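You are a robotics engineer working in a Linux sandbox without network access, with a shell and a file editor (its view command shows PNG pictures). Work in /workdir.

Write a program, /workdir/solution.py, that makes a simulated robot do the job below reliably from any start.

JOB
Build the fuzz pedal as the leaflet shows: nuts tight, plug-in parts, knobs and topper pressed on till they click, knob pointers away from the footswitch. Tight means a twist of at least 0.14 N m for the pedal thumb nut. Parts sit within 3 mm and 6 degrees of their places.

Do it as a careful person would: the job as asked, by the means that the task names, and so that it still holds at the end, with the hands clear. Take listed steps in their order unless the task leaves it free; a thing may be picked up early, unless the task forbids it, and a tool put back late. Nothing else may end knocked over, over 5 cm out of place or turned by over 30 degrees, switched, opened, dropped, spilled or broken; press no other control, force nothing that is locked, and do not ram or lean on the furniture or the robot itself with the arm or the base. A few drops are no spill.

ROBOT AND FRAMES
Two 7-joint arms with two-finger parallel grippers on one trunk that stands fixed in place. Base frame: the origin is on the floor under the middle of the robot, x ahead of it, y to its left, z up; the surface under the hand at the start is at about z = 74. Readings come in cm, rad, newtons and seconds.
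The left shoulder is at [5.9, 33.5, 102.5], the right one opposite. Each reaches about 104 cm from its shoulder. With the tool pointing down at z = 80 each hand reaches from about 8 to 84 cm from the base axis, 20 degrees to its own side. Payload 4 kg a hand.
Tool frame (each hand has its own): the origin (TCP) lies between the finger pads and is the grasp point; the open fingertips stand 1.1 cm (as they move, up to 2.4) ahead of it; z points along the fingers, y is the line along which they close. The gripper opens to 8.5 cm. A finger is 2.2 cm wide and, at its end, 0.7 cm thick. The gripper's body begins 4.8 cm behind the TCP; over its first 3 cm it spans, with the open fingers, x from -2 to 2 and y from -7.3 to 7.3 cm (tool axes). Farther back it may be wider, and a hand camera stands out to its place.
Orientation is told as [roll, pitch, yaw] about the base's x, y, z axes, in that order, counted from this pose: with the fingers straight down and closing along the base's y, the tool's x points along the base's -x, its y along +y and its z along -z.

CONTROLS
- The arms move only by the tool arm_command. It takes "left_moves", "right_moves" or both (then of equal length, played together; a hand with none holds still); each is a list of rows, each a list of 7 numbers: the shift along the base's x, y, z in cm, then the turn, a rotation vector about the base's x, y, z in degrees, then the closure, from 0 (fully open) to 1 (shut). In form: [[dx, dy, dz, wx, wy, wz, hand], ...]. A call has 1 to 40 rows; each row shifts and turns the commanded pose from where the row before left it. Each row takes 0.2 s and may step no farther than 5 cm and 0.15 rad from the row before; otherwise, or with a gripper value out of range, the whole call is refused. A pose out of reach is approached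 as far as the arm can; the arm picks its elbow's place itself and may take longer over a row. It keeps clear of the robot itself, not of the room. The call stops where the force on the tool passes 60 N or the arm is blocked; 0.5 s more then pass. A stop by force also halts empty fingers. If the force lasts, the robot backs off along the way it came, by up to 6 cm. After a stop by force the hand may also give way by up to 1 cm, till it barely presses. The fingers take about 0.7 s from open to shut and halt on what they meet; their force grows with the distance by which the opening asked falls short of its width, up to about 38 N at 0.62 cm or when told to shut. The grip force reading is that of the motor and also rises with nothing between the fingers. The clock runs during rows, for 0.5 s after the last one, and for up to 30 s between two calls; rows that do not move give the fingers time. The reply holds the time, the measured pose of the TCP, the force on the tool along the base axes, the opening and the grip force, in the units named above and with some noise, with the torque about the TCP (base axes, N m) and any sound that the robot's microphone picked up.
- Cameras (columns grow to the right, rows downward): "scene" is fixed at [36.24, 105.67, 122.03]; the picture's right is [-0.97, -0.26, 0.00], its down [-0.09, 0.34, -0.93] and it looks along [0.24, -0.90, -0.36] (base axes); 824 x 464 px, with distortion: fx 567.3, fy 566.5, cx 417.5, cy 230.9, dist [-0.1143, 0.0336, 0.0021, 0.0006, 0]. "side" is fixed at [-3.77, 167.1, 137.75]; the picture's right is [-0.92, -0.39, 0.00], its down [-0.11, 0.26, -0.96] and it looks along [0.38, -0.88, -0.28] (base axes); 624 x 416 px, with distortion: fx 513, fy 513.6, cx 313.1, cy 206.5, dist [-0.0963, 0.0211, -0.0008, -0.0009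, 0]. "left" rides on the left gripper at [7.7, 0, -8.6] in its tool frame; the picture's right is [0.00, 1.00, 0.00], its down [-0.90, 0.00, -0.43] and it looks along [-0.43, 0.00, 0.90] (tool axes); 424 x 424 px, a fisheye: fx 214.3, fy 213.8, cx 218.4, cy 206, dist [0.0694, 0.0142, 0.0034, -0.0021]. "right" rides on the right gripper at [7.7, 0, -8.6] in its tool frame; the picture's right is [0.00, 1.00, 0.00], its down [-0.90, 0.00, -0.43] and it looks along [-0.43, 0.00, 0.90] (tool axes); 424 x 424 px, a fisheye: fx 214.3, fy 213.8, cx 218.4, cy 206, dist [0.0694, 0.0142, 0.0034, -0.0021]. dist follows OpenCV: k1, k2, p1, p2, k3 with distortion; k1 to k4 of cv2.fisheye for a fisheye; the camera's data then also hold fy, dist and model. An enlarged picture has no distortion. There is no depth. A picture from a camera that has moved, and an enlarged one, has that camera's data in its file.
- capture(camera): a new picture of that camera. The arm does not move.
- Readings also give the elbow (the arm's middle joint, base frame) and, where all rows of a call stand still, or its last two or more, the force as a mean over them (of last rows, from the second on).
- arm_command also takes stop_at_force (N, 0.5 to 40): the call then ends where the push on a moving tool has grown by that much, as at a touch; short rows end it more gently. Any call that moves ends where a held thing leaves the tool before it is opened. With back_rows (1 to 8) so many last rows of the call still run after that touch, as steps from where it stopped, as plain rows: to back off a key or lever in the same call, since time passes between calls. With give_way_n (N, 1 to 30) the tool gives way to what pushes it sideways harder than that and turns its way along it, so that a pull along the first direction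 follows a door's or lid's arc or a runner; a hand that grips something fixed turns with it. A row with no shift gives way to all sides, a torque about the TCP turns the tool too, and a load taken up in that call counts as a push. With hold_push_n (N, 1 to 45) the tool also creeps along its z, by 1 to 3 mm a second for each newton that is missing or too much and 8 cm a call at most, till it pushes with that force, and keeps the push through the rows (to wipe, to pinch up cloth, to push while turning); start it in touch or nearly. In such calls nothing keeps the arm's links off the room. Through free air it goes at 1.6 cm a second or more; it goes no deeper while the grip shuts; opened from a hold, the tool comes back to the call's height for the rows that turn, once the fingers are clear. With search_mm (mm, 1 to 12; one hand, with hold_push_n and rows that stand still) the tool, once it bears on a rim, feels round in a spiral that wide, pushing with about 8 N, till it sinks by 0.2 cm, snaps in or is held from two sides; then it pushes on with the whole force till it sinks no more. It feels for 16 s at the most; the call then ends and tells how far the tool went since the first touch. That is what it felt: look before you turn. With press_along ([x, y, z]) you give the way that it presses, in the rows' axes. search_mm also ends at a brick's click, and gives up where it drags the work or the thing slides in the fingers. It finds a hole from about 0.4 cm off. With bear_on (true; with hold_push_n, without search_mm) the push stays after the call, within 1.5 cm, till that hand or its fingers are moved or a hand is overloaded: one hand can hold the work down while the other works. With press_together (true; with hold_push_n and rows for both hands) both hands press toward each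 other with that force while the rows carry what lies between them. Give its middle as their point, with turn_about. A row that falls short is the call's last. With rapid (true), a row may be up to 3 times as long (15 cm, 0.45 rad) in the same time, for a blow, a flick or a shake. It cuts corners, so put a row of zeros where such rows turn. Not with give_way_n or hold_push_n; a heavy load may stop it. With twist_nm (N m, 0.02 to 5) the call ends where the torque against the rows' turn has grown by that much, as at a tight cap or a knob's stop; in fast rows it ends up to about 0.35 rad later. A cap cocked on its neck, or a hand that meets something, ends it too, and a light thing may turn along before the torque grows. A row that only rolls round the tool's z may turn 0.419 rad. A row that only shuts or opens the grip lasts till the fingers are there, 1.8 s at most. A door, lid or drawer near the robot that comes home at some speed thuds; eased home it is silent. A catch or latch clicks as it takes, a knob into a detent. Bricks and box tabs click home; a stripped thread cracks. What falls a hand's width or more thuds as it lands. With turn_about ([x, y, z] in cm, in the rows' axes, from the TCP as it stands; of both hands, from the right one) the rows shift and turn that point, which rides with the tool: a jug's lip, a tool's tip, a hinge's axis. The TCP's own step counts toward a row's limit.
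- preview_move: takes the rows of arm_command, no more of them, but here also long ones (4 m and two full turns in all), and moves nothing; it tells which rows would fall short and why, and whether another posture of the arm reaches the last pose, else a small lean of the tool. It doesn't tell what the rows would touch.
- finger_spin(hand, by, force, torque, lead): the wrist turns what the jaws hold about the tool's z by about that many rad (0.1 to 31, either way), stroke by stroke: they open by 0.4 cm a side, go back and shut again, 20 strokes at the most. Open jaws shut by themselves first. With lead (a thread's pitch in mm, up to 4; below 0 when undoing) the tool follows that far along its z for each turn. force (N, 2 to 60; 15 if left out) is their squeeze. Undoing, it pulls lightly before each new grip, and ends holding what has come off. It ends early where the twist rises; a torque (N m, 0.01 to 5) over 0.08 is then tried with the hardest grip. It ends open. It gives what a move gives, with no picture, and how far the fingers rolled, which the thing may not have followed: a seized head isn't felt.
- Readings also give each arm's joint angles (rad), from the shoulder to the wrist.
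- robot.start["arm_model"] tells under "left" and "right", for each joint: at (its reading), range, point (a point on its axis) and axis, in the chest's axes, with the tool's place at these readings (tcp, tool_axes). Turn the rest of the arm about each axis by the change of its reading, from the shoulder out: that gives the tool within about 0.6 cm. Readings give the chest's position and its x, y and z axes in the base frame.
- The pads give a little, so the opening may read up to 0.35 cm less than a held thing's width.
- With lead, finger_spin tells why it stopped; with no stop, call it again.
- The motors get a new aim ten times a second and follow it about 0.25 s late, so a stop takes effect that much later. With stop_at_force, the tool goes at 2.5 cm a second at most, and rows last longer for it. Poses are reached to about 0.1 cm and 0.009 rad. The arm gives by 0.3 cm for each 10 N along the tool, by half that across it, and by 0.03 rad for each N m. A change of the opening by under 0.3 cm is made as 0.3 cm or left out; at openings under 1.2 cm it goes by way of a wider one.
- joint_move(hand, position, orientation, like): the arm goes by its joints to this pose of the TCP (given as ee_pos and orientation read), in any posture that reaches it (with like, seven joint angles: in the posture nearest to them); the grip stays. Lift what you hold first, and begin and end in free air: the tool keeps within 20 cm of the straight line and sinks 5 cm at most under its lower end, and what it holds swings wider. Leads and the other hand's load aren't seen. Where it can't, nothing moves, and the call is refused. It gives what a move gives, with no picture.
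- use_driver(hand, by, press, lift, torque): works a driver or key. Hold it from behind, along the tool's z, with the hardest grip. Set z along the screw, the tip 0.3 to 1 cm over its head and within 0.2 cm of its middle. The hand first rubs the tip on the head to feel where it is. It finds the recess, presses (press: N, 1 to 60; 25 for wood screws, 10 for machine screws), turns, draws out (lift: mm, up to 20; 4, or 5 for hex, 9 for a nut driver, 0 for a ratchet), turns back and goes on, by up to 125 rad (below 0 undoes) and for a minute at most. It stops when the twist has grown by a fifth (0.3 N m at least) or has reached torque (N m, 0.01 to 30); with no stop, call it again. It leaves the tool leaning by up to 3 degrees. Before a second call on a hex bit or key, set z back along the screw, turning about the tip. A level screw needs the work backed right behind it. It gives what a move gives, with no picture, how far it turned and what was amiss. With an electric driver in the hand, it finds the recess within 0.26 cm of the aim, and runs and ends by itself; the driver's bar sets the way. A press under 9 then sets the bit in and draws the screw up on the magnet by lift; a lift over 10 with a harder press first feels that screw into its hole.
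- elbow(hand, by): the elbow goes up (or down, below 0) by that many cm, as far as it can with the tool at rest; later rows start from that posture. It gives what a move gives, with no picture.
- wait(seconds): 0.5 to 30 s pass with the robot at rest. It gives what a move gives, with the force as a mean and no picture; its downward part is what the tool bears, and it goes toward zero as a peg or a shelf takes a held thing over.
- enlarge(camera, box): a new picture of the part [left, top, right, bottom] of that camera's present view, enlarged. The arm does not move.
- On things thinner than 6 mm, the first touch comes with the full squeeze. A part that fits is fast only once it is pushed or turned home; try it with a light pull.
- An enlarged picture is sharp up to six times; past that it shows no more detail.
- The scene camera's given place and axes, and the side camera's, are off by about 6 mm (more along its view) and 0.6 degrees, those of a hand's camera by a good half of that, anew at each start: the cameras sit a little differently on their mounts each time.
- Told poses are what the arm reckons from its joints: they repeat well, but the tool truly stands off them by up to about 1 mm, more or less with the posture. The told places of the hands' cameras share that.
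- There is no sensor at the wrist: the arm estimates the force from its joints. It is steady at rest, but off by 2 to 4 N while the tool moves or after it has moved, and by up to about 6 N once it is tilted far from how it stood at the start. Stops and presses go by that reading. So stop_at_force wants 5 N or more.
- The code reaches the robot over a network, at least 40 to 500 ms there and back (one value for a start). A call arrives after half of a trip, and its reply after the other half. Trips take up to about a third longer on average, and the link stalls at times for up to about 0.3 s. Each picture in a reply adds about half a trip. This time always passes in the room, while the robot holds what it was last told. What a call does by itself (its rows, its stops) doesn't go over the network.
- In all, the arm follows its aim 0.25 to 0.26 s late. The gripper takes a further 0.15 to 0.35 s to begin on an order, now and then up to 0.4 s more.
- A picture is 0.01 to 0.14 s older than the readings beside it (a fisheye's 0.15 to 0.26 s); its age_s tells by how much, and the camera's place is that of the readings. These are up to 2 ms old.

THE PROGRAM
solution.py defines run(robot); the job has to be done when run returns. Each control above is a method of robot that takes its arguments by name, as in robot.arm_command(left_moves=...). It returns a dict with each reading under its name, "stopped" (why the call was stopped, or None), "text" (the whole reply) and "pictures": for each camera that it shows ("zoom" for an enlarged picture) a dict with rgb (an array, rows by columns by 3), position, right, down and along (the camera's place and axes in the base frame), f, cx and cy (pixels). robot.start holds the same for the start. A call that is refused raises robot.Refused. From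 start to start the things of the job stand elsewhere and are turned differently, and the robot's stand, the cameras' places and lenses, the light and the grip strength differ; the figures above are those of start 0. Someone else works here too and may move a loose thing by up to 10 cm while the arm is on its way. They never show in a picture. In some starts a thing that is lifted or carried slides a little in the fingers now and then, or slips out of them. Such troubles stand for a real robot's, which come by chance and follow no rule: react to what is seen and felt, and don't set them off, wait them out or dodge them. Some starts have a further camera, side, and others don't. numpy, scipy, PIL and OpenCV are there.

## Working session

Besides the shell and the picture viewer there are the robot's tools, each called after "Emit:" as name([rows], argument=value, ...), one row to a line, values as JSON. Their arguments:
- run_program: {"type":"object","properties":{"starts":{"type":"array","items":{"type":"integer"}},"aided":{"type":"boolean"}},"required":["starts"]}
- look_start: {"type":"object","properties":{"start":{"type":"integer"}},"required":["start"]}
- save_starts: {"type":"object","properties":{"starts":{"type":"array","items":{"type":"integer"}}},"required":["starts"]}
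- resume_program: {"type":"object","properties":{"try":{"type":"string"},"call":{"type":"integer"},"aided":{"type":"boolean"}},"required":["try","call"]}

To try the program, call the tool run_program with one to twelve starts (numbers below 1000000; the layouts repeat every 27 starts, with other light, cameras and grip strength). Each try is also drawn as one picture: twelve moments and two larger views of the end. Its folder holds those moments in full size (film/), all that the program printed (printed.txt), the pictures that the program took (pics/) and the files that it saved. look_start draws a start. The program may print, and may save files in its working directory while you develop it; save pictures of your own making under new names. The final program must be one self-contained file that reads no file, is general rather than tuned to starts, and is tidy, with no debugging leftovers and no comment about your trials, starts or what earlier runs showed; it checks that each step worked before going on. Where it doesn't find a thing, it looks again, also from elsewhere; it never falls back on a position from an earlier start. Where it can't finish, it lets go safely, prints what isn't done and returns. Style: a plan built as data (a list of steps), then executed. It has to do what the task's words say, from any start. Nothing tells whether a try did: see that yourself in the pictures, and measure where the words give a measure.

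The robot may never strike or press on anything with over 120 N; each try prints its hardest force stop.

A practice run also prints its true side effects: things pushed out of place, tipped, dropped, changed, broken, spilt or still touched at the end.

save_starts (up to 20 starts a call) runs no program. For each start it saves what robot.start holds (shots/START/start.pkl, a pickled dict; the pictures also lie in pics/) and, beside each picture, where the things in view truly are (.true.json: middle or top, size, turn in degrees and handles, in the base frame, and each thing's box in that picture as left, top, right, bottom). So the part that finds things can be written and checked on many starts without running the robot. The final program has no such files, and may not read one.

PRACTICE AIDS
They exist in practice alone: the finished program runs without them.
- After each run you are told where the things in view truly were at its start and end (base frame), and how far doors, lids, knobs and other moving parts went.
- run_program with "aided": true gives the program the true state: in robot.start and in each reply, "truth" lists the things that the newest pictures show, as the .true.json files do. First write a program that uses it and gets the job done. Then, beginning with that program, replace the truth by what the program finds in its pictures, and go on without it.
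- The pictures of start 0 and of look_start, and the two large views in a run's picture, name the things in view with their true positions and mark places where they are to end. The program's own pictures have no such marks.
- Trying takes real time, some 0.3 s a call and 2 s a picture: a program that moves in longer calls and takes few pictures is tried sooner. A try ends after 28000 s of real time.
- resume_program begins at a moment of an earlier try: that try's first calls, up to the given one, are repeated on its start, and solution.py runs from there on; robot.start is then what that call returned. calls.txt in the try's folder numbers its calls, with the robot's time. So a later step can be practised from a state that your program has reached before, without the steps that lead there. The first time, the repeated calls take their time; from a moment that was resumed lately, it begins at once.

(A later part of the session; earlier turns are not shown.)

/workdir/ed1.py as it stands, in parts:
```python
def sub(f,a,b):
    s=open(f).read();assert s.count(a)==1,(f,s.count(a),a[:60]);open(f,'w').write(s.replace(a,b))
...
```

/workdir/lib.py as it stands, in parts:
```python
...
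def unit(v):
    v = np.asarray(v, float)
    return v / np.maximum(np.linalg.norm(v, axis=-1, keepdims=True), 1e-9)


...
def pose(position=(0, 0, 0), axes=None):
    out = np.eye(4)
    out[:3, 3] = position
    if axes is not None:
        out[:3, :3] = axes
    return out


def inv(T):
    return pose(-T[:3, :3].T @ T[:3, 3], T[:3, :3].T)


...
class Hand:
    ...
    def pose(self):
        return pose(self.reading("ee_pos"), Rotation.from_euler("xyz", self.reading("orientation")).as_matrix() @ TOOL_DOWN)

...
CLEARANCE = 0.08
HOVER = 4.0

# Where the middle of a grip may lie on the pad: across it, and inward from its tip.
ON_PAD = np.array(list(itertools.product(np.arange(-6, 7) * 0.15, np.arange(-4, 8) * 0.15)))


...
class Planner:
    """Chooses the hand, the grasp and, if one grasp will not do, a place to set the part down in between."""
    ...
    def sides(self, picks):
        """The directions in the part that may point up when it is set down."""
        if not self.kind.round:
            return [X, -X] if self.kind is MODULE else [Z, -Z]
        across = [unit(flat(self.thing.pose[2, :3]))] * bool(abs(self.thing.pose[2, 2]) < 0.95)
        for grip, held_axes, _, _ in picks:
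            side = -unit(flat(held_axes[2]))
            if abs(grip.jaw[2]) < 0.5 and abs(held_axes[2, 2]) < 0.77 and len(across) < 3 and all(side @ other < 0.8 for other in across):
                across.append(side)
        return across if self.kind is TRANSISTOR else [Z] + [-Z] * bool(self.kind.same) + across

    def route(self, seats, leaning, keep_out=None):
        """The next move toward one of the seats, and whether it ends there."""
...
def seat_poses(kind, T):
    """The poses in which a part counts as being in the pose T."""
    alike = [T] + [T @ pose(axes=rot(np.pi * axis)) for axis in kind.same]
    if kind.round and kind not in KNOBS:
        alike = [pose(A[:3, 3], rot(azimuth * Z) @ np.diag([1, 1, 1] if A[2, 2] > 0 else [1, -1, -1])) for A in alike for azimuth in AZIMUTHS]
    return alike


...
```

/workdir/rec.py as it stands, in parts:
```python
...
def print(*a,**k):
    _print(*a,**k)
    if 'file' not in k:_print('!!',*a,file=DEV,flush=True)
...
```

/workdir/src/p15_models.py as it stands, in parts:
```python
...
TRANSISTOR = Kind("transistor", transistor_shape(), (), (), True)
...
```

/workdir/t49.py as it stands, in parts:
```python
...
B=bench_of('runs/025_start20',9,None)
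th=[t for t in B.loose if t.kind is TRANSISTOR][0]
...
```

```bash
cd /workdir && cat src/p15_models.py src/p22_recognise.py
```

```text
# ---------------------------------------------------------------------------- the gripper

PAD_HALF = 1.1
FULL_OPENING = 8.53


def tip_of(opening):
    """How far the fingertips stand ahead of the TCP; they swing on links 5.75 cm long."""
    return float(np.sqrt(5.75 ** 2 - (opening / 2 - 0.57) ** 2) - 3.3)


def gripper_boxes(opening):
    tip, inner = tip_of(opening), opening / 2
    boxes = [Box((-2, 2), (-4.2, 4.2), (-4.8, -10)), Box((-3.8, 3.8), (-3.8, 3.8), (-9.8, -20)),
             Box((-5.6, -3), (-1.7, 1.7), (-8, -12.2)), Box((6, 8.8), (-1.4, 1.4), (-8.4, -12)),
             Box((3, 9.8), (-1.4, 1.4), (-9.6, -13)), Box((0, 7.7), (-4.6, 4.6), (-13.8, -17)),
             Box((-4.8, 4.8), (-4.8, 4.8), (-20, -36))]
    for s in (-1, 1):
        boxes += [Box((-PAD_HALF, PAD_HALF), (s * inner, s * (inner + 0.68)), (tip, tip - 3.8)),
                  Box((-0.85, 0.85), (s * (inner + 0.6), s * (inner + 1.35)), (tip - 0.65, tip - 3.8)),
                  Box((-1.4, 1.4), (s * (inner + 0.1), s * (inner + 2.2)), (tip - 3.7, tip - 5)),
                  Box((-1.7, 1.7), (s * (inner + 0.1), s * (inner + 3.5)), (tip - 4.4, tip - 6.5)),
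                  Box((-2, 2), (s * min(inner + 0.05, 1.5), s * (6.4 + opening / 8)), (tip - 6, -10))]
    return boxes


def gripper_shape(opening):
    shape = Shape()
    shape.solid = gripper_boxes(opening)[7:] + gripper_boxes(opening)[:1]
    return shape


def pad_marks(opening):
    """The lines of the two finger pads that the hand's camera sees."""
    tip, marks = tip_of(opening), []
    for s in (-1, 1):
        y = s * opening / 2
        marks += [Stroke((x, y + s * d, tip - 3.6), (x, y + s * d, tip - 0.7)) for x, d in ((1.1, 0.149), (1.1, 0.657), (-1.1, 0))]
        marks += [Stroke((1.1, y + s * 0.25, tip - 3.747), (1.1, y + s * 0.6, tip - 3.747)),
                  Stroke((1, y + s * 0.05, tip - 0.194), (1, y + s * 0.55, tip - 0.194))]
    return Shape(marks=marks, step=0.015)


# ---------------------------------------------------------------------------- the parts

POSTS = [(7, 5), (7, -5), (-7, 5), (-7, -5)]
POTS = [(3.6, 3.4), (3.6, 0), (3.6, -3.4)]
SOCKETS = [(0.6, 4.2), (0.6, -4.2)]
MODULE_SOCKET, CRADLE, FOOTSWITCH = (0.6, 0), (-2.6, 0), (-5.8, 0)
BOARD_TOP, FACE_TOP, POST_TOP = 1.36, 4.2, 5.3
UNDERSIDE = [(2, 0)]


@dataclass(eq=False)
class Kind:
    """A sort of part. same lists the half turns that leave it as it was; round ones also spin freely."""
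    name: str
    shape: Shape
    colours: tuple
    same: tuple = ()
    round: bool = False

    @cached_property
    def hull(self):
        """Points all over the part, its pins or legs included."""
        return np.concatenate([self.shape.skin] + PRONGS.get(self, []))


def spacer_shape():
    return Shape([Cone(0.7, -0.6, 0.6)], [Ring(0.3, 0.6), Ring(0.3, -0.6, side=-1)])


def nut_shape():
    return Shape([Cone(1.035, -0.3, 0.6), Cone(0.645, -0.6, -0.3, rims=(True, False))],
                 [Ring(0.28, 0.6), Ring(0.28, -0.6, side=-1)])


def transistor_shape():
    legs = [Stroke((*xy, -0.68), (*xy, -1.08)) for xy in 0.2 * circle(0.2, 1)[0][::2, :2]]
    return Shape([Cone(0.45, -0.49, 0.575, rims=(False, True)), Cone(0.51, -0.6, -0.49, sides=False)],
                 hints=legs, step=0.06)


def module_shape():
    pins = [Stroke((0, y + side, -0.7), (0, y + side, -1.12)) for y in np.linspace(-0.7, 0.7, 6) for side in (-0.06, 0.06)]
    return Shape([Box((-0.59, 0.59), (-1.09, 1.09), (-0.64, 0.64))], hints=pins, step=0.08)


def battery_shape():
    band = []
    for y, s in itertools.product((-0.65, 0.65), (-1, 1)):
        band += [Stroke((-1.2, y, s * 0.85), (1.2, y, s * 0.85), s * Z), Stroke((s * 1.3, y, -0.75), (s * 1.3, y, 0.75), s * X)]
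    return Shape([Box((-1.265, 1.265), (-2.37, 2.37), (-0.815, 0.815))], band)


def knob_shape():
    return Shape([Cone(1.08, -0.9, 0.88, top=0.97)], [Ring(0.33, -0.9, side=-1)])


def base_shape():
    posts = [Cone(0.24, 0.3, 5.15, xy, rims=(False, False)) for xy in POSTS]
    return Shape([Box((-8.5, 8.5), (-6.5, 6.5), (-0.3, 0), UNDERSIDE)] + posts,
                 bulk=[Cone(0.2, 5.1, POST_TOP, xy) for xy in POSTS], step=0.12)


def board_shape():
    (m, _), (c, _), (f, _), z = MODULE_SOCKET, CRADLE, FOOTSWITCH, BOARD_TOP
    solids = [Box((-8.1, 8.1), (-6.1, 6.1), (z - 0.16, z), UNDERSIDE), Box((f - 0.9, f + 0.9), (-0.9, 0.9), (z, z + 1.8)),
              Box((m - 0.6, m + 0.6), (-1.1, 1.1), (z, z + 0.6), UNDERSIDE),
              Cone(0.5, z + 3.4, z + 4.4, FOOTSWITCH, rims=(False, False))]
    solids += [Cone(0.6, z, z + 0.6, xy, rims=(False, True), sides=False) for xy in SOCKETS]
    solids += [Cone(0.85, z, z + 1.3, xy, rims=(False, True), sides=False) for xy in POTS]
    solids += [Cone(0.3, z + 3.1, z + 4.15, xy, rims=(False, False)) for xy in POTS]
    marks = [Ring(0.3, z, xy) for xy in POSTS] + [Ring(0.3, z + 0.6, xy) for xy in SOCKETS]
    bulk = [Cone(0.35, z + 1.3, z + 3.1, xy) for xy in POTS] + [Cone(0.6, z + 1.8, z + 3.4, FOOTSWITCH)]
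    for s in (-1, 1):
        bulk += [Box((c - 1.6, c + 1.6), (s * 2.5, s * 2.7), (z, z + 0.6))]
        bulk += [Box((c + t * 1.4, c + t * 1.6), (s * 0.8, s * 2.7), (z, z + 0.6)) for t in (-1, 1)]
    return Shape(solids, marks, bulk, step=0.12)


def frame_shape():
    walls, marks = [], []
    for s in (-1, 1):
        walls += [Box((-8.5, 8.5), (s * 6.25, s * 6.5), (0, 4)), Box((s * 8.25, s * 8.5), (-6.5, 6.5), (0, 4)),
                  Box((-1.8, 1.8), (s * 6.5, s * 6.75), (1.3, 2.7))]
        for x, y, z, inward in ((8.5, 6.5, 4, 0), (8.25, 6.25, 4, 0), (8.5, 6.5, 0, -1), (8.25, 6.25, 0, 1)):
            marks += [Stroke((-x, s * y, z), (x, s * y, z), -s * inward * Y if inward else Z),
                      Stroke((s * x, -y, z), (s * x, y, z), -s * inward * X if inward else Z)]
    return Shape(marks=marks, bulk=walls, step=0.12)


def face_shape():
    z = FACE_TOP
    holes = [Ring(0.3, z, xy) for xy in POSTS] + [Ring(0.45, z, xy) for xy in POTS] + [Ring(0.7, z, FOOTSWITCH)]
    handle = [Box((0.15, 0.85), (-3.8, 3.8), (z + 1.7, z + 2.4))] + [Cone(0.35, z, z + 1.7, (0.5, y)) for y in (-3.5, 3.5)]
    return Shape([Box((-8.5, 8.5), (-6.5, 6.5), (z - 0.2, z), UNDERSIDE)], holes, handle, step=0.12)


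SPACER = Kind("spacer", spacer_shape(), ("pale",), (X,), True)
NUT = Kind("thumb nut", nut_shape(), ("gold",), (), True)
TRANSISTOR = Kind("transistor", transistor_shape(), (), (), True)
MODULE = Kind("module", module_shape(), ("red",), (Z,))
BATTERY = Kind("battery", battery_shape(), ("gold", "dark"), (X, Y, Z))
TOPPER = Kind("topper", Shape([Cone(1.25, -0.6, 0.6, top=1.12)], [Ring(0.54, -0.6, side=-1)]), (), (), True)
BLACK_KNOB, TEAL_KNOB, RED_KNOB = (Kind(f"{name} knob", knob_shape(), (colour,), (), True)
                                   for name, colour in (("black", "dark"), ("teal", "teal"), ("red", "red")))
BASE = Kind("base", base_shape(), ("dark",), (Z,))
BOARD = Kind("circuit board", board_shape(), ("green",))
FRAME = Kind("wall frame", frame_shape(), ("orange",), (Z,))
FACE = Kind("face plate", face_shape(), ("pale",))
HOLDER = Kind("holder", Shape([Box((-1.5, 1.5), (-6.3, 6.3), (0, 0.8), UNDERSIDE)], step=0.12), ("dark",), (Z,))
RESTS = Kind("rests", Shape(bulk=[Box((-8.6, 8.6), (-4.2, 4.2), (0, 0.95))]), ())
MAT = Kind("mat", Shape(bulk=[Box((-16, 16), (-38, 38), (-1.1, 0))]), ("blue",))
KNOBS = [BLACK_KNOB, TEAL_KNOB, RED_KNOB]
SMALL_KINDS = [SPACER, NUT, *KNOBS, TOPPER, TRANSISTOR, MODULE, BATTERY]

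# The big parts: half their length and width, and the height of their origin over the mat as they lie ready.
PLATES = {BASE: ((8.5, 6.5), 1.08), BOARD: ((8.1, 6.1), 1.07 - BOARD_TOP), FRAME: ((8.5, 6.5), 0.0),
          FACE: ((8.5, 6.5), 1.2 - FACE_TOP), HOLDER: ((1.5, 6.3), 0.0)}
SLABS = {BASE: 0.0, BOARD: BOARD_TOP, FACE: FACE_TOP}

# For round parts: the width, and the stretch of the axis along which the pads touch.
BARRELS = {SPACER: (1.4, -0.6, 0.6), NUT: (2.07, -0.3, 0.6), TRANSISTOR: (0.95, -0.5, 0.57), TOPPER: (2.45, -0.6, 0.6),
           **{knob: (2.12, -0.9, 0.88) for knob in KNOBS}}

BORE = Shape(marks=[mark for mark in NUT.shape.drawn if isinstance(mark, Ring)], bulk=NUT.shape.solid, step=0.04)

# Pins and legs, as corner points.
PRONGS = {TRANSISTOR: [Cone(0.27, -1.1, -0.6).skin(0.3)], MODULE: [Box((-0.2, 0.2), (-0.78, 0.78), (-1.15, -0.64)).skin(0.3)]}


# ---------------------------------------------------------------------------- telling what a thing is

def colour_masks(rgb):
    hsv = cv2.cvtColor(np.atleast_3d(rgb).astype(np.float32).reshape(len(rgb), -1, 3) / 255, cv2.COLOR_RGB2HSV)
    hue, rich, bright = np.moveaxis(hsv.reshape(rgb.shape), -1, 0)

    def hues(low, high):
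        return (hue - low) % 360 < high - low

    return {"red": hues(-25, 12) & (rich > 0.42), "orange": hues(0, 27) & (rich > 0.48),
            "gold": hues(25, 75) & ((rich > 0.6) | (bright > 0.93) & (hue > 44)),
            "wood": hues(20, 50) & (rich > 0.27) & (rich < 0.68), "green": hues(95, 160) & (rich > 0.25),
            "teal": hues(155, 194) & (rich > 0.3), "blue": hues(194, 230) & (rich > 0.27),
            "pale": (rich < 0.27) & (bright > 0.45), "dark": (bright < 0.2) | (rich < 0.27) & (bright < 0.5)}


def colour_share(views, kind, T):
    """How much of a part's outline is filled with its own colours."""
    if not kind.colours:
        return 1.0
    shares = []
    for view in views:
        points = at(T, 0.8 * kind.shape.skin)
        points = points[view.shows(points)]
        if len(points):
            masks = colour_masks(view.sample(view.pixels(points), view.rgb))
            shares.append(np.any([masks[c] for c in kind.colours], 0).mean())
    return float(np.mean(shares)) if shares else 0.0


def attitudes(kind):
    """Ways to be turned, some 18 degrees apart, leaving out those that look the same."""
    found = []
    for tilt in np.arange(0, 91 if kind.same and kind.round else 181, 18) * DEG:
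        yaws = np.linspace(0, 2 * np.pi, max(1, round(22 * np.sin(tilt))), endpoint=False)
        rolls = [0] if kind.round else np.arange(0, 180, 18) * DEG
        if tilt < 91 * DEG or len(kind.same) < 2:
            found += [rot(yaw * Z) @ rot(tilt * Y) @ rot(roll * Z) for yaw in yaws for roll in rolls]
    return found


def pointer_of(views, T):
    """The turn of a knob's white pointer about the knob's axis, or None if it is not seen."""
    yaws = np.arange(0, 360, 1.5) * DEG
    spokes = at(T, np.linspace(0.3, 0.85, 8)[:, None] * np.array([heading(yaw) for yaw in yaws])[:, None] + 0.9 * Z)
    views = [view for view in views if unit(view.eye - T[:3, 3]) @ T[:3, 2] > 0.2 and view.shows(spokes.reshape(-1, 3)).mean() > 0.8]
    if not views:
        return None
    pale = np.mean([np.quantile(view.sample(view.pixels(spokes)).min(2), 0.3, axis=1) for view in views], 0)
    ridge = ndimage.gaussian_filter1d(pale - ndimage.median_filter(pale, 41, mode="wrap"), 2.5, mode="wrap")
    if ridge.max() < 12:
        return None
    yaw, along, across = yaws[ridge.argmax()], np.linspace(0.2, 0.84, 17), np.linspace(-0.2, 0.2, 41)
    strip = at(T, along[:, None, None] * heading(yaw) + across[:, None] * heading(yaw + np.pi / 2) + 0.9 * Z)
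    slopes = []
    for view in views:
        pale = view.sample(view.pixels(strip)).min(2)
        low, high = np.quantile(pale, [0.25, 0.85], axis=1, keepdims=True)
        white = np.clip(2.5 * (pale - low) / (high - low + 1e-6) - 1, 1e-6, 1)
        middles = white @ across / white.sum(1)
        slopes += list((middles[9:] - middles[:-9]) / (along[9] - along[0]))
    return float(wrap(yaw + np.clip(np.median(slopes), -0.15, 0.15)))


def hint_share(views, kind, T):
    """How well pins, legs, a pointer or a nut's bore show where the pose has them; a half where nothing tells."""
    if kind is NUT:
        share, points = agreement(views, BORE, T)
        return share if points > 40 else 0.5
    if kind in KNOBS:
        return 0.5 if pointer_of(views, T) is None else 1.0
    hints = Shape(bulk=kind.shape.solid, hints=kind.shape.hints, step=0.03)
    if sum(len(view.outline(hints, T, rough=True)[0]) for view in views) < 20:
        return 0.5
    return scan(views, hints, [T], np.zeros((1, 3)), 0.1)[0][0]


def settle(views, kind, T, reach=0.2):
    """Fits a small part from a rough pose; the score also counts its hints and colours."""
    slack = (1, 1, 1, 0.5, 0.5, 0.5)
    result = fit(views, kind.shape, fit(views, kind.shape, T, reach, slack).pose, 0.08, slack)
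    rough = scan(views, kind.shape, [result.pose], np.zeros((1, 3)), 0.07)[0][0]
    result.score = (result.score + rough) / 2 * (0.85 + 0.3 * hint_share(views, kind, result.pose))
    result.score *= min(1, 0.4 + 1.5 * colour_share(views, kind, result.pose))
    return result


def best_fit(views, kind, place):
    """The best fit of one kind of small part near a place, however it is turned."""
    size = kind.shape.radius
    step = max(0.13, 0.085 * size)
    found = scan(views, kind.shape, [pose(place, axes) for axes in attitudes(kind)], lattice(0.6 + 0.5 * size, 1.0, step), 1.25 * step)
    best = max((settle(views, kind, T, 1.5 * step) for _, T in found[:4]), key=lambda result: result.score)
    if best.score > 0.4 and len(kind.same) < 2:
        waist, turns = (np.mean(BARRELS[kind][1:]), [2]) if kind.round else (0, [1, 2, 3])
        rivals = [best.pose @ turned(np.eye(4), quarters * np.pi / 2 * Y, waist * Z) for quarters in turns]
        best = max([best] + [settle(views, kind, T, 0.15) for T in rivals], key=lambda result: result.score)
    if 0.4 < best.score < 0.72:
        nearby = [best.pose @ pose(axes=rot(turn)) for turn in lattice(11, 0 if kind.round else 11, 5) * DEG]
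        found = scan(views, kind.shape, nearby, lattice(0.3, 0.5, 0.06), 0.07)
        best = max([best] + [settle(views, kind, T, 0.08) for _, T in found[:3]], key=lambda result: result.score)
    return best


def recognise(views, place, kinds):
    """The kinds that the small part near a place could be, with their fits, the likeliest first."""
    around = place + lattice(1.2, 0, 0.15)
    seen = colour_masks(np.concatenate([view.sample(view.pixels(around), view.rgb) for view in views]))
    fits = []
    for kind in kinds:
        if not kind.colours or seen[kind.colours[0]].mean() > 0.06:
            fits.append((kind, best_fit(views, kind, place)))
            if fits[-1][1].score > 0.72:
                break
    return sorted(fits, key=lambda entry: -entry[1].score)
```

```bash
cd /workdir && cat rec.py full.py t49.py sv.py build.py; ls runs | tail -40
```

```text
import pickle as _pickle, time as _time, sys as _s
np.set_printoptions(precision=3,suppress=True,linewidth=200)
class Enough(BaseException):pass
DEV=open('dev.txt','w')
def dbg(*a):
    print(*a,file=DEV);DEV.flush()
def near(r,h):
    p=np.array(r[h+'_ee_pos']);T=[t for t in r.get('truth') or [] if max(t['size'])<6 and np.linalg.norm(t['centre']-p)<3.6]
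    if not T or r[h+'_gripper_force']<5:return ''
    t=min(T,key=lambda t:np.linalg.norm(t['centre']-p));return f"T{t['centre']}^{t['tilt']}".replace(' ','')
class Rec:
    """dev only: logs every call, and every view"""
    def __init__(s,robot,n0=0,cap=3000):
        s._r=robot;s.start=robot.start;s.cap=cap
        if 'arm_model' not in s.start or 'left' not in s.start.get('pictures',{}):
            base=_pickle.load(open(globals().get('BASE_PKL','/workdir/shots/0/start.pkl'),'rb'));s.start={**base,**robot.start,'pictures':base['pictures']}
        s.Refused=robot.Refused;s.n=n0;s.f=open('log.pkl','wb');s.last=robot.start;s.truth={};s.t0=_time.time()
        s._put('start',{},robot.start)
    def _put(s,name,k,r):
        q={a:b for a,b in r.items() if a!='pictures'}
        _pickle.dump((s.n,name,k,q),s.f);s.f.flush()
        s.last=r
    def __getattr__(s,name):
        def f(**k):
            if _time.time()-s.t0>s.cap:raise Enough()
            r=getattr(s._r,name)(**k);s.n+=1;s._put(name,k,r)
            if name!='enlarge':
                h=k.get('hand') or ('left' if 'left_moves' in k else 'right')
                fr=_s._getframe(1);names=[]
                while fr and len(names)<3:
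                    if fr.f_code.co_name not in('call','follow','slide','go_over','wrapped'):names.append(fr.f_code.co_name)
                    fr=fr.f_back
                snd=' '.join(l for l in r['text'].split('\n') if not l.startswith(('t:','left_','right_','chest','left joints','right joints','head pan','stops so far')))
                dbg(f"  {s.n} t{r['t']:.0f} {'<'.join(names[:2])} {h[0]}",np.array(r[h+'_ee_pos']),'F',np.array(r[h+'_force']),'w',r[h+'_opening'],near(r,h),snd.replace("the force on the tool changed by as much as was asked; the commanded pose now lies on the row's line, as far along as the tool got",'FORCE')[:300])
            return r
        return f
_views=open('views.pkl','wb')
_look=Hand.look
def _rlook(self,*a,**k):
    v=_look(self,*a,**k);r=self.rig.robot
    v.n=r.n;fr=_s._getframe(1)
    while fr.f_code.co_name in('picture','pictures'):fr=fr.f_back
    _pickle.dump(dict(n=r.n,hand=self.name,tag=globals().get('TAG') or fr.f_code.co_name,camera=v.camera,tool=v.tool,opening=v.opening,f=v.f,cx=v.centre[0],cy=v.centre[1],truth=r.last.get('truth'),jpg=cv2.imencode('.png',v.rgb)[1]),_views);_views.flush()
    return v
Hand.look=_rlook
KIND={k.name:k for k in SMALL_KINDS+list(PLATES)+[RESTS]}
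_fits=open('fits.pkl','wb');_fit=refit
def refit(views,shape,T,*a,**k):
    r=_fit(views,shape,T,*a,**k);who=_s._getframe(1).f_code.co_name
    if who in WATCH:
        name=[n for n,kk in KIND.items() if kk.shape is shape]+['S:'+kk.name for kk,sh in SIGHTS.items() if sh is shape]+['T:'+kk.name for kk,sh in TIPS.items() if sh is shape]+['?']
        _pickle.dump(dict(n=[v.n for v in views],who=who,shape=name[0],T0=T,T=r.pose,score=r.score,tool=who=='look_at_load'),_fits);_fits.flush()
        dbg(f'  {views[-1].n} fit {who} {name[0]} {r.score:.2f} n{r.points} d',r.pose[:3,3]-T[:3,3],'r',(rotvec(r.pose[:3,:3]@T[:3,:3].T)/DEG).round(1),'at',r.pose[:3,3])
    return r
WATCH={'confirm','look_at_load','sight_pedal','look_at_seat','sight_seat'}
_rec=recognise
def recognise(views,place,kinds):
    t=_time.process_time();f=_rec(views,place,kinds)
    dbg(f'  {views[0].n} rec {place[:2].round(1)} '+' '.join('%s %.2f t%d;'%(k.name,r.score,angle(r.pose[:3,2],Z)/DEG) for k,r in f[:2])+' %.1fs'%(_time.process_time()-t))
    return f
def tilt_of(R):return round(np.arcsin(R[2,0])/DEG)
def az_of(R):return round(yaw_of(np.cross(R[:,1],Z)*-1)/DEG)
def desc(m,T):
    a=(T@inv(m.held))[:3,:3];b=(m.target@inv(m.held))[:3,:3];g=at(m.held,m.grip.middle)
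    return f'{m.hand.name[0]} c{m.cost:.1f} {az_of(a)}/{tilt_of(a)}>{az_of(b)}/{tilt_of(b)} ({g[0]:.2f},{tip_of(m.grip.width)-g[2]:.2f}) w{m.grip.width:.2f}'
_pick=Handler.pick_up
def _rpick(self,thing,move):
    dbg('PICK',thing.kind.name,thing.place,'t%.0f'%(angle(thing.pose[:3,2],Z)/DEG),desc(move,thing.pose),'->',move.target[:3,3],'t%.0f'%(angle(move.target[:3,2],Z)/DEG))
    return _pick(self,thing,move)
Handler.pick_up=_rpick
def save_state(b,i):
    B=b.bench
    _pickle.dump(dict(n=b.rig.robot.n,i=i,mounts=[h.mount for h in b.rig.hands],aims=[h.aim for h in b.rig.hands],closures=[h.closure for h in b.rig.hands],mat=B.mat.pose,pedal=B.pedal,built=[(k.name,T) for k,T in B.built],
        loose=[(t.kind.name,t.pose,t.aligned) for t in B.loose],fixtures=[(t.kind.name,t.pose) for t in B.fixtures],clutter=B.clutter.astype(np.float16),
        extra={k:v for k,v in vars(b).items() if k not in('rig','bench','wanted')}),open(f'state{i}.pkl','wb'))
    dbg(f'STATE {i} call {b.rig.robot.n} real {_time.time()-b.rig.robot.t0:.0f} cpu {_time.process_time():.0f}')
def load_state(b,f):
    S=_pickle.load(open(f,'rb'));B=b.bench
    for k,h in enumerate(b.rig.hands):
        h.mount=S['mounts'][k]
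        if 'aims' in S:h.aim=S['aims'][k];h.closure=S['closures'][k]
    B.mat.pose=S['mat'];B.pedal=S['pedal'];B.clutter=S['clutter'].astype(np.float32)
    B.loose=[Thing(KIND[n],T,a) for n,T,a in S['loose']];B.fixtures=[Thing(KIND[n],T) for n,T in S['fixtures']]
    if 'built' in S:B.built=[(KIND[n],T) for n,T in S['built']]
    vars(b).update(S.get('extra',{}));B.ready={t.kind:shifted(t.pose,.15*Z) for t in B.loose if t.kind in PLATES}
    return S
def tru(rig,*names):
    for t in rig.readings.get('truth') or []:
        if any(n in t['name'] for n in names) and t['centre'][2]>76.3:dbg('   T',t['name'],t['centre'],t['yaw'],t['tilt'])

_print=print
def print(*a,**k):
    _print(*a,**k)
    if 'file' not in k:_print('!!',*a,file=DEV,flush=True)
def dev_run(robot,first=0,last=99,state=None,n0=0,cap=5000):
    _pickle.dump(robot.start,open('start.pkl','wb'))
    b=Builder(Rig(Rec(robot,n0,cap)))
    if state:load_state(b,state);b.bench.astray=False
    try:
        for i,step in list(enumerate(PLAN))[first:last]:
            if i in globals().get('SKIP',()):continue
            dbg('== step',i,step)
            ok=b.perform(step,PLAN[i+1:])
            if step.kind:tru(b.rig,'base',step.kind.name.split()[-1])
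            save_state(b,i+1)
            if not ok:
                print('FAILED',i,step)
                if step.kind in PLATES or step.kind is SPACER or step.kind is None:break
            if globals().get('AFTER'):AFTER(b,i,step)
        else:print('built')
        b.withdraw()
    except Enough:print('TIME CAP')
    return b
_tk=Bench.take_stock
def _rtk(self,w):
    _tk(self,w);dbg('STOCK call',self.rig.robot.n,'lacking',[k.name for k in self.lacking(w,[*SMALL_KINDS,*PLATES])])
    save_state(type('B',(),dict(bench=self,rig=self.rig))(),'S%d'%self.rig.robot.n)
Bench.take_stock=_rtk

_pointer=pointer_of
def pointer_of(views,T):
    r=_pointer(views,T);who=_s._getframe(1).f_code.co_name
    if who in('look_at_seat','look_at_load','AFTER'):dbg(f'  {views[-1].n} pointer {who}',None if r is None else round(r/DEG,1))
    return r
ATTEMPTS=5
SKIP={14,15,16}
def AFTER(b,i,step):
    if step.kind in KNOBS:
      with suppress(Trouble):
        hand=min(b.rig.hands,key=lambda h:gap(h.pose,b.seat_of(step)))
        hand.slide(shifted(hand.aim,2.5*Z),rest=3)
        def see():
            b.sight_pedal(hand);seat=b.seat_of(step)
            view=b.bench.picture(hand,at(seat,step.kind.shape.skin),1.0,[step.kind])
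            r=refit([view],step.kind.shape,seat,(0.15,0.35),(.4,.4,.1,.01,.01,.05))
            p=pointer_of([view],pose(r.pose[:3,3],seat[:3,:3]));dbg('POINTER',step.kind.name,None if p is None else round(p/DEG,1),'pedal',b.bench.pedal[:3,3],round(yaw_of(b.bench.pedal[:3,0])/DEG,1))
        see()
        if step.kind is RED_KNOB and b.bench.pedal[1,3]>-5:
            th=Thing(step.kind,b.seat_of(step));P=Planner(b.bench,th,[t for t in b.bench.things if t.kind is not step.kind])
            m=P.transfer(P.picks(th.pose),[th.pose]);hand=m.hand
            b.hover(th.pose,m);b.take_hold(th,m)
            hand.follow([turned(hand.aim,k*1.5*DEG*Z,th.place) for k in range(1,7)],2,twist_nm=0.15)
            dbg('TURNED torque',hand.reading('torque'))
            b.let_go(hand);hand.slide(shifted(hand.aim,2.5*Z),rest=3);see()
_spin=Builder.spin
def spin(self,hand,by,**k):
    if by>0 and not getattr(self,'broke',0) and self.bench.pedal[1,3]<-4:
        self.broke=1;_spin(self,hand,6,**k);self.let_go(hand);raise Trouble('TEST interruption')
    return _spin(self,hand,by,**k)
Builder.spin=spin
def run(robot):dev_run(robot,cap=4500)
from dv import *
from sv import bench_of
B=bench_of('runs/025_start20',9,None)
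th=[t for t in B.loose if t.kind is TRANSISTOR][0]
th.pose=shifted(th.pose,np.array([59.5,-37,75.669])-th.place)
P=Planner(B,th);picks=P.picks(th.pose)
print(len(picks),sorted({round(np.degrees(np.arccos(abs(p[1][2,2])))) for p in picks}))
S=P.sides(picks);print(S)
for spot in P.free_spots():
  for u in S:
    ms=[P.transfer(picks,[T]) for T in P.resting(spot,u)];print(spot,[round(m.cost,1) for m in ms if m])
g=grips(TRANSISTOR,th.pose)[0]
for tilt in(35,40,45,50,55,-35,-45,-55):
    axes=tool_axes(0,tilt*DEG);c=P.site(at(th.pose,g.middle),axes,g.width,g.width+.6)
    lo=looseness(g,axes.T@th.pose[:3,:3])
    print(tilt,None if c is None else ((c+lo).min(),ON_PAD[np.isfinite(c+lo).any(0)].round(2).tolist()[:12]))
"""python3 sv.py rundir firstcall stateName [kind]: redo the survey's spots offline"""
from dv import *
import sys
from types import SimpleNamespace as NS
def bench_of(d,state,n0,ntiles=10):
    S=pickle.load(open(f'{d}/state{state}.pkl','rb'))
    rig=Rig(NS(start=pickle.load(open(d+'/start.pkl','rb'))));B=Bench(rig)
    B.mat.pose=S['mat'];B.pedal=S['pedal'];B.clutter=S['clutter'].astype(np.float32);B.astray=False
    B.loose=[Thing(KIND[n],T,a) for n,T,a in S['loose']];B.fixtures=[Thing(KIND[n],T) for n,T in S['fixtures']]
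    B.built=[(KIND[n],T) for n,T in S['built']]
    if n0 is not None:
        V=[]
        for r in iviews(d):
            if r['n']>=n0 and r['tag']=='photograph':V.append(mk(r))
            if len(V)==ntiles:break
        B.tiles=[Tile(v,m,B.mat.place[2]+.2) for v,m in zip(V,NEAR_TILES)]
    return B
if __name__=='__main__':
    B=bench_of('runs/'+sys.argv[1],sys.argv[3],int(sys.argv[2]))
    kinds=[k for k in SMALL_KINDS if len(sys.argv)<5 or sys.argv[4] in k.name]
    keep=B.loose;B.loose=[t for t in keep if t.kind in PLATES]
    rgb,src=mosaic(B.tiles);im=rgb[..., ::-1].copy()
    S=sorted(B.spots(False),key=lambda s:-s.promise(kinds))[:50]
    for s in S:
        r,c=cells(s.place);cv2.circle(im,(int(c),int(r)),14,(255,0,255),1)
    im=np.ascontiguousarray(im[::-1,::-1][150:720,150:1350])
    for s in S:
        r,c=cells(s.place);cv2.putText(im,f'{s.promise(kinds):.2f}',(1499-int(c)-150+10,799-int(r)-150),0,.4,(0,255,255),1)
    cv2.imwrite('pics/a.png',im)
import glob,sys,os
def text(extra=None):
    t=''.join(open(f).read() for f in sorted(glob.glob('/workdir/src/p*.py')))
    return t
if __name__=='__main__':
    t=text()
    open('/workdir/lib.py','w').write(t)
    if len(sys.argv)>1:
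        for a in sys.argv[1:]:
            if a!='final': t+='\n\n'+open(a).read()
        open('/workdir/solution.py','w').write(t.rstrip()+'\n')
017_start2
017_start3
017_start4
017_start5
017_start6
017_start7
017_start8
018_start1
019_start1
020_start1
021_start1
022_start1
022_start2
022_start3
022_start4
023_start0
023_start1
023_start3
023_start4
023_start5
024_start10
024_start11
024_start12
024_start13
024_start2
024_start4
024_start6
024_start7
024_start8
024_start9
025_start14
025_start15
025_start16
025_start17
025_start18
025_start19
025_start20
025_start21
025_start22
025_start23
```

```bash
cd /workdir && sed -i 's/np.arccos(abs(p\[1\]\[2,2\]))/np.arccos(min(1,abs(p[1][2,2])))/' t49.py && python3 build.py && timeout 500 python3 t49.py; cat dv.py | head -40; cat src/p20_fit.py | head -180
```

```text
770 [0, 5, 10, 15, 20, 25, 30, 35, 40, 45, 50, 55]
[array([ 0., -1., -0.]), array([ 0.5  ,  0.866, -0.   ]), array([ 0.866, -0.5  , -0.   ])]
[59.    23.    75.094] []
[59.    23.    75.094] []
[59.    23.    75.094] []
[ 59.5   -37.     75.094] []
[ 59.5   -37.     75.094] []
[ 59.5   -37.     75.094] []
35 (np.float64(2.23339943320871), [[-0.9, 0.0], [-0.9, 0.15], [-0.9, 0.3], [-0.75, 0.0], [-0.75, 0.15], [-0.75, 0.3], [-0.6, 0.0], [-0.6, 0.15], [-0.45, 0.0]])
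40 (np.float64(2.7738973362316486), [[-0.9, 0.0], [-0.9, 0.15], [-0.9, 0.3], [-0.75, 0.0], [-0.75, 0.15], [-0.75, 0.3], [-0.6, 0.0], [-0.6, 0.15], [-0.45, 0.0]])
45 (np.float64(4.310044047734028), [[-0.9, 0.0], [-0.9, 0.15], [-0.9, 0.3], [-0.75, 0.0], [-0.75, 0.15], [-0.6, 0.0]])
50 None
55 None
-35 None
-45 None
-55 None
from lib import *
import pickle,glob
from tile import tile
np.set_printoptions(precision=3,suppress=True,linewidth=170)
def told(p):
    R=np.stack([p['right'],p['down'],p['along']],1);u,_,vt=np.linalg.svd(R)
    return pose(p['position'],u@vt)
NOM=pose([7.69,0,-8.59],np.stack([[0,1,0],unit([-.9027,0,-.4303]),unit([-.4303,0,.9027])],1))
def oldview(f,opening=8.53,fix=np.eye(4)):
    p=pickle.load(open(f,'rb'));c=told(p)
    return View(p,c@fix,c@inv(NOM),opening)
def draw(v,items,scale=2,crop=None,gamma=.8):
    im=cv2.resize((255*(v.rgb[...,::-1]/255.)**gamma).astype(np.uint8),None,fx=scale,fy=scale,interpolation=cv2.INTER_CUBIC)
    allp=[]
    for k,(s,T) in enumerate(items):
        _,uv,_=v.outline(s,T)
        for u in (uv+.5)*scale-.5:
            cv2.circle(im,tuple(int(round(a*16)) for a in u),12,[(255,0,255),(0,255,255),(0,0,255),(255,255,0)][k%4],-1,cv2.LINE_AA,4);allp.append(u)
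    if crop and allp:
        c=((np.min(allp,0)+np.max(allp,0))/2).astype(int)
        im=cv2.getRectSubPix(im,(crop,crop),(float(c[0]),float(c[1])))
    return im
def loadall(f):
    out=[]
    with open(f,'rb') as h:
        while True:
            try:out.append(pickle.load(h))
            except EOFError:return out
def run_dir(k):
    return sorted(glob.glob(f'/workdir/runs/{int(k):03d}_*'))[-1] if str(k).isdigit() else k
def views(d):
    out=[]
    for r in loadall(run_dir(d)+'/views.pkl'):
        r['rgb']=cv2.imdecode(r.pop('jpg'),1)
        v=View(r,r['camera'],r['tool'],r['opening']);v.n=r['n'];v.tag=r['tag'];v.hand=r['hand'];v.truth=r['truth'];out.append(v)
    return out
def log(d):return loadall(run_dir(d)+'/log.pkl')
def label(im,t):
    im=np.ascontiguousarray(im).copy();cv2.putText(im,str(t),(3,14),0,.5,(255,0,255),1);return im
def sheet(V,out='pics/a.png',cols=4,scale=1):tile([label(v.rgb[...,::-1],f'{v.n} {v.tag}') for v in V],out,cols,scale)

# ---------------------------------------------------------------------------- fitting shapes to pictures

class View:
    """An enlarged picture of a hand camera, with the poses of the camera and the tool."""

    def __init__(self, picture, camera, tool, opening):
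        self.rgb, self.camera, self.tool, self.opening = picture["rgb"], camera, tool, opening
        self.f, self.centre = picture["f"], np.array([picture["cx"], picture["cy"]])
        self.size = np.array(self.rgb.shape[1::-1])
        self.image = cv2.GaussianBlur(np.sqrt(self.rgb.astype(np.float32) + 8) * 20, (0, 0), 0.9)
        self.screens = [(gripper_shape(opening), tool)]
        self.edge_maps = {}

    @property
    def eye(self):
        return self.camera[:3, 3]

    def pixels(self, points):
        p = (points - self.eye) @ self.camera[:3, :3]
        return self.f * p[..., :2] / np.maximum(p[..., 2:], 0.1) + self.centre

    def rays(self, pixels):
        p = (np.asarray(pixels, float) - self.centre) / self.f
        return unit(np.concatenate([p, np.ones_like(p[..., :1])], -1) @ self.camera[:3, :3].T)

    def on_level(self, pixels, z):
        d = self.rays(pixels)
        return self.eye + d * (z - self.eye[2]) / d[..., 2:]

    def sample(self, pixels, image=None):
        grid = np.asarray(pixels, np.float32).reshape(len(pixels), -1, 2)
        out = cv2.remap(self.image if image is None else image, grid, None, cv2.INTER_LINEAR,
                        borderMode=cv2.BORDER_REPLICATE)
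        return out.reshape(*pixels.shape[:-1], -1)

    def shows(self, points, margin=4):
        uv = self.pixels(points)
        seen = ((uv > margin) & (uv < self.size - margin)).all(-1)
        for shape, T in self.screens:
            back = inv(T)
            seen &= ~shape.hides(at(back, points), at(back, self.eye), 0.04)
        return seen

    def outline(self, shape, T, rough=False):
        """The shape's visible edge points: in space, in the picture, and their normals in the picture."""
        points, along = shape.edges(at(inv(T), self.eye), rough)
        points, along = at(T, points), along @ T[:3, :3].T
        uv = self.pixels(points)
        tangent = self.pixels(points + 0.01 * along) - uv
        seen = self.shows(points)
        return points[seen], uv[seen], unit(tangent[seen] @ [[0, 1], [-1, 0]])

    def find_edges(self, uv, normals, reach):
        """For each point, how far along its normal the likeliest edge lies, and its contrast."""
        steps = np.arange(-int(reach) - 2, int(reach) + 3.0)
        tangents = normals @ [[0, 1], [-1, 0]]
        strip = uv[:, None] + steps[:, None] * normals[:, None]
        profile = sum(self.sample(strip + s * tangents[:, None]) for s in (-1.5, 0, 1.5)) / 3
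        slope = np.linalg.norm(profile[:, 2:] - profile[:, :-2], axis=2) / 2
        mid, before, after = slope[:, 1:-1], slope[:, :-2], slope[:, 2:]
        peak = (mid >= before) & (mid > after)
        worth = peak * mid / (mid + 2 * FAINT) * np.exp(-(steps[2:-2] / reach) ** 2)
        rows, best = np.arange(len(uv)), worth.argmax(1)
        m, b, a = mid[rows, best], before[rows, best], after[rows, best]
        offset = steps[2:-2][best] + np.clip((a - b) / (4 * m - 2 * a - 2 * b + 1e-6), -0.5, 0.5)
        return offset, m * peak[rows, best]

    def edge_map(self, radius):
        """For eight directions of the normal, how firm an edge lies within radius pixels of each pixel."""
        radius = int(np.clip(round(radius), 1, 12))
        if radius not in self.edge_maps:
            gx, gy = (cv2.Sobel(self.image, cv2.CV_32F, *order, scale=1 / 8) for order in ((1, 0), (0, 1)))
            xx, xy, yy = (cv2.blur((a * b).sum(2), (3, 3)) for a, b in ((gx, gx), (gx, gy), (gy, gy)))
            disc = cv2.getStructuringElement(cv2.MORPH_ELLIPSE, (radius | 1, radius | 1))
            layers = []
            for a in np.arange(8) * np.pi / 4:
                lead = np.maximum((xx - yy) * np.cos(a) + 2 * xy * np.sin(a) - 0.3 * (xx + yy), 0) / 0.7
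                firm = cv2.dilate(firmness(np.sqrt(lead)).astype(np.float32), disc)
                layers.append(255 * cv2.GaussianBlur(firm, (0, 0), radius / 2))
            self.edge_maps = {radius: np.array(layers, np.uint8)}
        return self.edge_maps[radius]

    def motion(self, points, normals):
        """How many pixels each point goes along its normal for a shift by 1 cm along x, y and z."""
        p = (points - self.eye) @ self.camera[:3, :3]
        inward = -(normals * p[:, :2]).sum(1, keepdims=True) / p[:, 2:]
        return self.f / p[:, 2:] * np.concatenate([normals, inward], 1) @ self.camera[:3, :3].T


FAINT = 4.0


@dataclass
class Fit:
    pose: np.ndarray
    score: float
    points: int


def firmness(contrast):
    return contrast ** 2 / (contrast ** 2 + FAINT ** 2)


def match(view, shape, T, reach):
    """Edge matches of a shape in a view: points, their motion, their misses in pixels, their weights."""
    points, uv, normals = view.outline(shape, T)
    if not len(points):
        return points, points, np.zeros(0), np.zeros(0)
    miss, contrast = view.find_edges(uv, normals, reach)
    return points, view.motion(points, normals), miss, firmness(contrast)


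def fit(views, shape, T, reach=0.2, slack=(1, 1, 1, 1, 1, 1), prior=None):
    """Moves the shape till its edges lie on the pictures' edges.

    reach is how far off (cm) it may be at first; slack is how far it may differ from the prior
    along and about x, y and z. A list of shapes gives one for each view.
    """
    shapes = shape if isinstance(shape, list) else [shape] * len(views)
    prior = T if prior is None else prior
    scale = np.mean([v.f / np.linalg.norm(v.eye - T[:3, 3]) for v in views])
    stiffness = np.diag(16 / np.square(slack))
    for pixels in np.geomspace(max(reach * scale, 3), 2, 7):
        points, motion, miss, firm = map(np.concatenate, zip(*(match(*p, T, pixels) for p in zip(views, shapes))))
        J = np.concatenate([motion, np.cross(points - T[:3, 3], motion)], 1)
        off = np.concatenate([prior[:3, 3] - T[:3, 3], rotvec(prior[:3, :3] @ T[:3, :3].T)])
        step = np.zeros(6)
        for width in (0.6, 0.4, 0.3):
            weight = firm / (1 + ((miss - J @ step) / max(width * pixels, 0.8)) ** 2) ** 2
            H = J.T @ (J * weight[:, None]) + stiffness
            step = np.linalg.solve(H, J.T @ (weight * miss) + stiffness @ off)
        T = pose(T[:3, 3] + step[:3], rot(step[3:]) @ T[:3, :3])
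    return Fit(T, *agreement(views, shapes, T))


def refit(views, shape, T, reaches, slack):
    """The best of several fits near a known pose, each begun with another reach."""
    fits = [fit(views, shape, fit(views, shape, T, reach, slack).pose, 0.07, slack, T) for reach in reaches]
    return max(fits, key=lambda result: result.score)


def agreement(views, shapes, T):
    """The share of the visible edge points that lie on an edge, and how many are visible."""
    shapes = shapes if isinstance(shapes, list) else [shapes] * len(views)
    _, _, miss, firm = map(np.concatenate, zip(*(match(*p, T, 3) for p in zip(views, shapes))))
    return float((firm * np.exp(-(miss / 1.8) ** 2)).sum() / max(len(miss), 1)), len(miss)


def lattice(xy, z, step):
    """Shifts of up to xy sideways and z upward or downward."""
    ranges = [np.arange(-int(r / step), int(r / step) + 1) * step for r in (xy, xy, z)]
    return np.stack(np.meshgrid(*ranges), -1).reshape(-1, 3)


def scan(views, shape, poses, shifts, tolerance):
    """Tries each pose with each shift; gives for each pose its best score and place, the best first."""
    shapes = shape if isinstance(shape, list) else [shape] * len(views)
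    middle = poses[0][:3, 3]
    tables = []
    for view in views:
        moves = np.round(view.pixels(middle + shifts) - view.pixels(middle)).astype(int).clip(-200, 200)
        pad = int(abs(moves).max())
        edges = np.pad(view.edge_map(tolerance * view.f / np.linalg.norm(view.eye - middle)), ((0, 0), (pad, pad), (pad, pad)))
        moves, which = np.unique(moves @ [1, edges.shape[2]], return_inverse=True)
        tables.append((edges, pad, moves, which))
    found = []
    for T in poses:
        total, count = np.zeros(len(shifts)), 4
        for view, shape, (edges, pad, moves, which) in zip(views, shapes, tables):
            _, uv, normals = view.outline(shape, T, rough=True)
            layer = np.round(np.arctan2(normals[:, 1], normals[:, 0]) * 8 / np.pi).astype(int) % 8
            index = np.ravel_multi_index((layer, *(np.round(uv).astype(int) + pad).T[::-1]), edges.shape)
            total += edges.ravel()[index[:, None] + moves].sum(0, dtype=np.uint32)[which]
            count += len(uv)
        found.append((total.max() / count / 255, shifted(T, shifts[total.argmax()])))
    return sorted(found, key=lambda entry: -entry[0])
```

```bash
cd /workdir && cat ed1.py && python3 - <<'E'
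from ed1 import *
sub(G,'''        return across if self.kind is TRANSISTOR else [Z] + [-Z] * bool(self.kind.same) + across
''','''        if self.kind is TRANSISTOR:
            return across + [unit(side - TOPPLING * Z) for side in across if self.thing.pose[2, 2] < -0.7]
        return [Z] + [-Z] * bool(self.kind.same) + across
''')
sub(G,'''HOVER = 4.0
''','''HOVER = 4.0

# A transistor that stands on its head is set down at such a slope that it topples onto its side.
TOPPLING = 0.5
''')
E
python3 build.py && cat >> t49.py <<'E'
import time;t=time.time()
seats=seat_poses(TRANSISTOR,B.pedal@pose((.6,4.2,2.56)))
m,f=Planner(B,th).route(seats,in_good_view)
print(m.cost,f,m.grip.rough,m.target,(th.pose@inv(m.held))[:3,2],(m.target@inv(m.held))[:3,2],time.time()-t)
E
timeout 500 python3 t49.py
```

```text
def sub(f,a,b):
    s=open(f).read();assert s.count(a)==1,(f,s.count(a),a[:60]);open(f,'w').write(s.replace(a,b))
H,B,R,G,D,U='src/p30_hands.py','src/p40_bench.py','src/p22_recognise.py','src/p50_grasps.py','src/p60_handler.py','src/p70_builder.py'
770 [0, 5, 10, 15, 20, 25, 30, 35, 40, 45, 50, 55]
[array([ 0., -1., -0.]), array([ 0.5  ,  0.866, -0.   ]), array([ 0.866, -0.5  , -0.   ]), array([ 0.   , -0.894, -0.447]), array([ 0.447,  0.775, -0.447]), array([ 0.775, -0.447, -0.447])]
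[59.    23.    75.094] []
[59.    23.    75.094] []
[59.    23.    75.094] []
[59.    23.    75.094] [3.5, 3.5, 5.9, 6.3, 6.4, 5.8, 3.5, 3.5, 3.5, 3.5, 3.5, 3.5, 3.5]
[59.    23.    75.094] [3.6, 3.6, 3.6, 3.6, 3.8, 4.3, 3.5, 3.5, 3.5, 3.5, 3.5, 3.5, 3.5, 3.5, 3.5, 3.6, 3.6, 3.6, 3.6, 3.6, 3.6, 3.6, 3.6]
[59.    23.    75.094] [3.7, 3.9, 4.2, 4.2, 4.2, 4.2, 4.2, 4.2, 4.2]
[ 59.5   -37.     75.094] []
[ 59.5   -37.     75.094] []
[ 59.5   -37.     75.094] []
[ 59.5   -37.     75.094] [3.2, 3.3, 3.6, 3.7, 3.7, 3.7, 3.7, 3.7, 3.7, 3.7, 3.4, 3.2, 3.2, 3.2, 3.2, 3.2, 3.2, 3.2, 3.2, 3.2, 3.2, 3.2, 3.2, 3.2]
[ 59.5   -37.     75.094] [3.4, 3.2, 3.2, 3.2, 3.2, 3.2, 3.2, 3.2, 3.2, 3.2, 3.2, 3.2, 3.2, 3.2, 3.2, 3.3, 3.6, 4.1, 4.5, 4.5, 4.5, 4.5, 4.5, 3.8]
[ 59.5   -37.     75.094] [3.3, 3.3, 3.3, 3.3, 3.3, 3.3, 3.3, 3.3, 3.3, 3.3, 3.4, 3.7, 4.5, 6.2, 6.4, 5.9, 4.0, 3.5, 3.3, 3.3, 3.3, 3.3, 3.3, 3.3]
35 (np.float64(2.23339943320871), [[-0.9, 0.0], [-0.9, 0.15], [-0.9, 0.3], [-0.75, 0.0], [-0.75, 0.15], [-0.75, 0.3], [-0.6, 0.0], [-0.6, 0.15], [-0.45, 0.0]])
40 (np.float64(2.7738973362316486), [[-0.9, 0.0], [-0.9, 0.15], [-0.9, 0.3], [-0.75, 0.0], [-0.75, 0.15], [-0.75, 0.3], [-0.6, 0.0], [-0.6, 0.15], [-0.45, 0.0]])
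45 (np.float64(4.310044047734028), [[-0.9, 0.0], [-0.9, 0.15], [-0.9, 0.3], [-0.75, 0.0], [-0.75, 0.15], [-0.6, 0.0]])
50 None
55 None
-35 None
-45 None
-55 None
3.205601822844061 False False [[  1.      0.     -0.     59.5  ]
 [  0.     -0.447   0.894 -37.   ]
 [  0.     -0.894  -0.447  75.884]
 [  0.      0.      0.      1.   ]] [ 0.     0.766 -0.643] [-0.     0.232 -0.973] 26.226568937301636
```

```bash
cd /workdir && ls runs/025_start21 | head -50; cat runs/025_start21/printed.txt | tail -20; cat pr.py fin.py; python3 pr.py runs/025_start21 2>&1 | head -90
```

```text
calls.txt
dev.txt
film
film.png
fits.pkl
log.pkl
pics
printed.txt
solution.py
start.pkl
state1.pkl
state10.pkl
state11.pkl
state12.pkl
state13.pkl
state14.pkl
state18.pkl
state19.pkl
state2.pkl
state20.pkl
state21.pkl
state22.pkl
state23.pkl
state3.pkl
state4.pkl
state5.pkl
state6.pkl
state7.pkl
state8.pkl
state9.pkl
stateS166.pkl
views.pkl
Trying to screw the thumb nut: the pedal did not slide all the way.
Trying to press the black knob: the pointer of the black knob is askew.
built
import sys,re
for d in sys.argv[1:]:
    print('####',d);cur='';on=False
    for l in open(f'runs/{d}/dev.txt'):
        if l.startswith('== '):on='press' in l
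        if not on:continue
        if l.startswith(('== ','!!','POINTER')) or 'pointer look' in l:
            if cur:print(cur);cur=''
            print(l.strip()[:100])
        if l.startswith('PICK'):grip=l.split(' c',1)[1].split('->')[0]
        m=re.match(r'\s+(\d+) t\d+ (\w+)<(\w+) (\w) \[(.*?)\] F \[(.*?)\] w (\S+) (T\S+)?(.*)',l)
        if m and (m[2] in('push_home','wiggle') or m[3]=='sink'):
            p=list(map(float,m[5].split()));F=list(map(float,m[6].split()))
            if m[2]=='descend':
                if cur:print(cur)
                cur=f'  {m[1]} w{m[7]} {grip if float(m[7])>.3 else ""} z{p[2]}';z0=p[2]
            cur+=f" {'W' if m[2]=='wiggle' else ''}{(z0-p[2])*100:.0f}@{F[2]:.0f}"+('*' if 'heard' in l else '')
    if cur:print(cur)
"""python3 fin.py rundirs: last truth of each thing relative to the base"""
import sys,pickle,numpy as np
np.set_printoptions(precision=2,suppress=True,linewidth=200)
for d in sys.argv[1:]:
    f=open(f'runs/{d}/log.pkl','rb');last={}
    while 1:
        try:n,name,k,r=pickle.load(f)
        except Exception:break
        T=r.get('truth') or []
        b=[t for t in T if 'base' in t['name']]
        if not b:continue
        b=b[0];a=np.radians(b['yaw']+90);R=np.array([[np.cos(a),np.sin(a),0],[-np.sin(a),np.cos(a),0],[0,0,1]])
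        if R[0,0]<0:R=np.diag([-1,-1,1])@R
        for t in T:
            p=R@(np.array(t['centre'])-b['centre'])
            if t is not b and abs(p[0])<8 and abs(p[1])<6:last[t['name']+str(np.round(p[:2]/4).astype(int)) if 'spacer' in t['name'] or 'nut' in t['name'] or 'transistor' in t['name'] else t['name']]=(p,t['tilt'],n)
    print(d,'; '.join(f"{k.split()[-1][:4] if '[' not in k else k.split('[')[0].split()[-1][:4]} {v[0]}^{v[1]}".replace('[ ','[') for k,v in last.items() if 'spacer' not in k))
#### runs/025_start21
Traceback (most recent call last):
  File "/workdir/pr.py", line 4, in <module>
    for l in open(f'runs/{d}/dev.txt'):
             ~~~~^^^^^^^^^^^^^^^^^^^^^
FileNotFoundError: [Errno 2] No such file or directory: 'runs/runs/025_start21/dev.txt'
```

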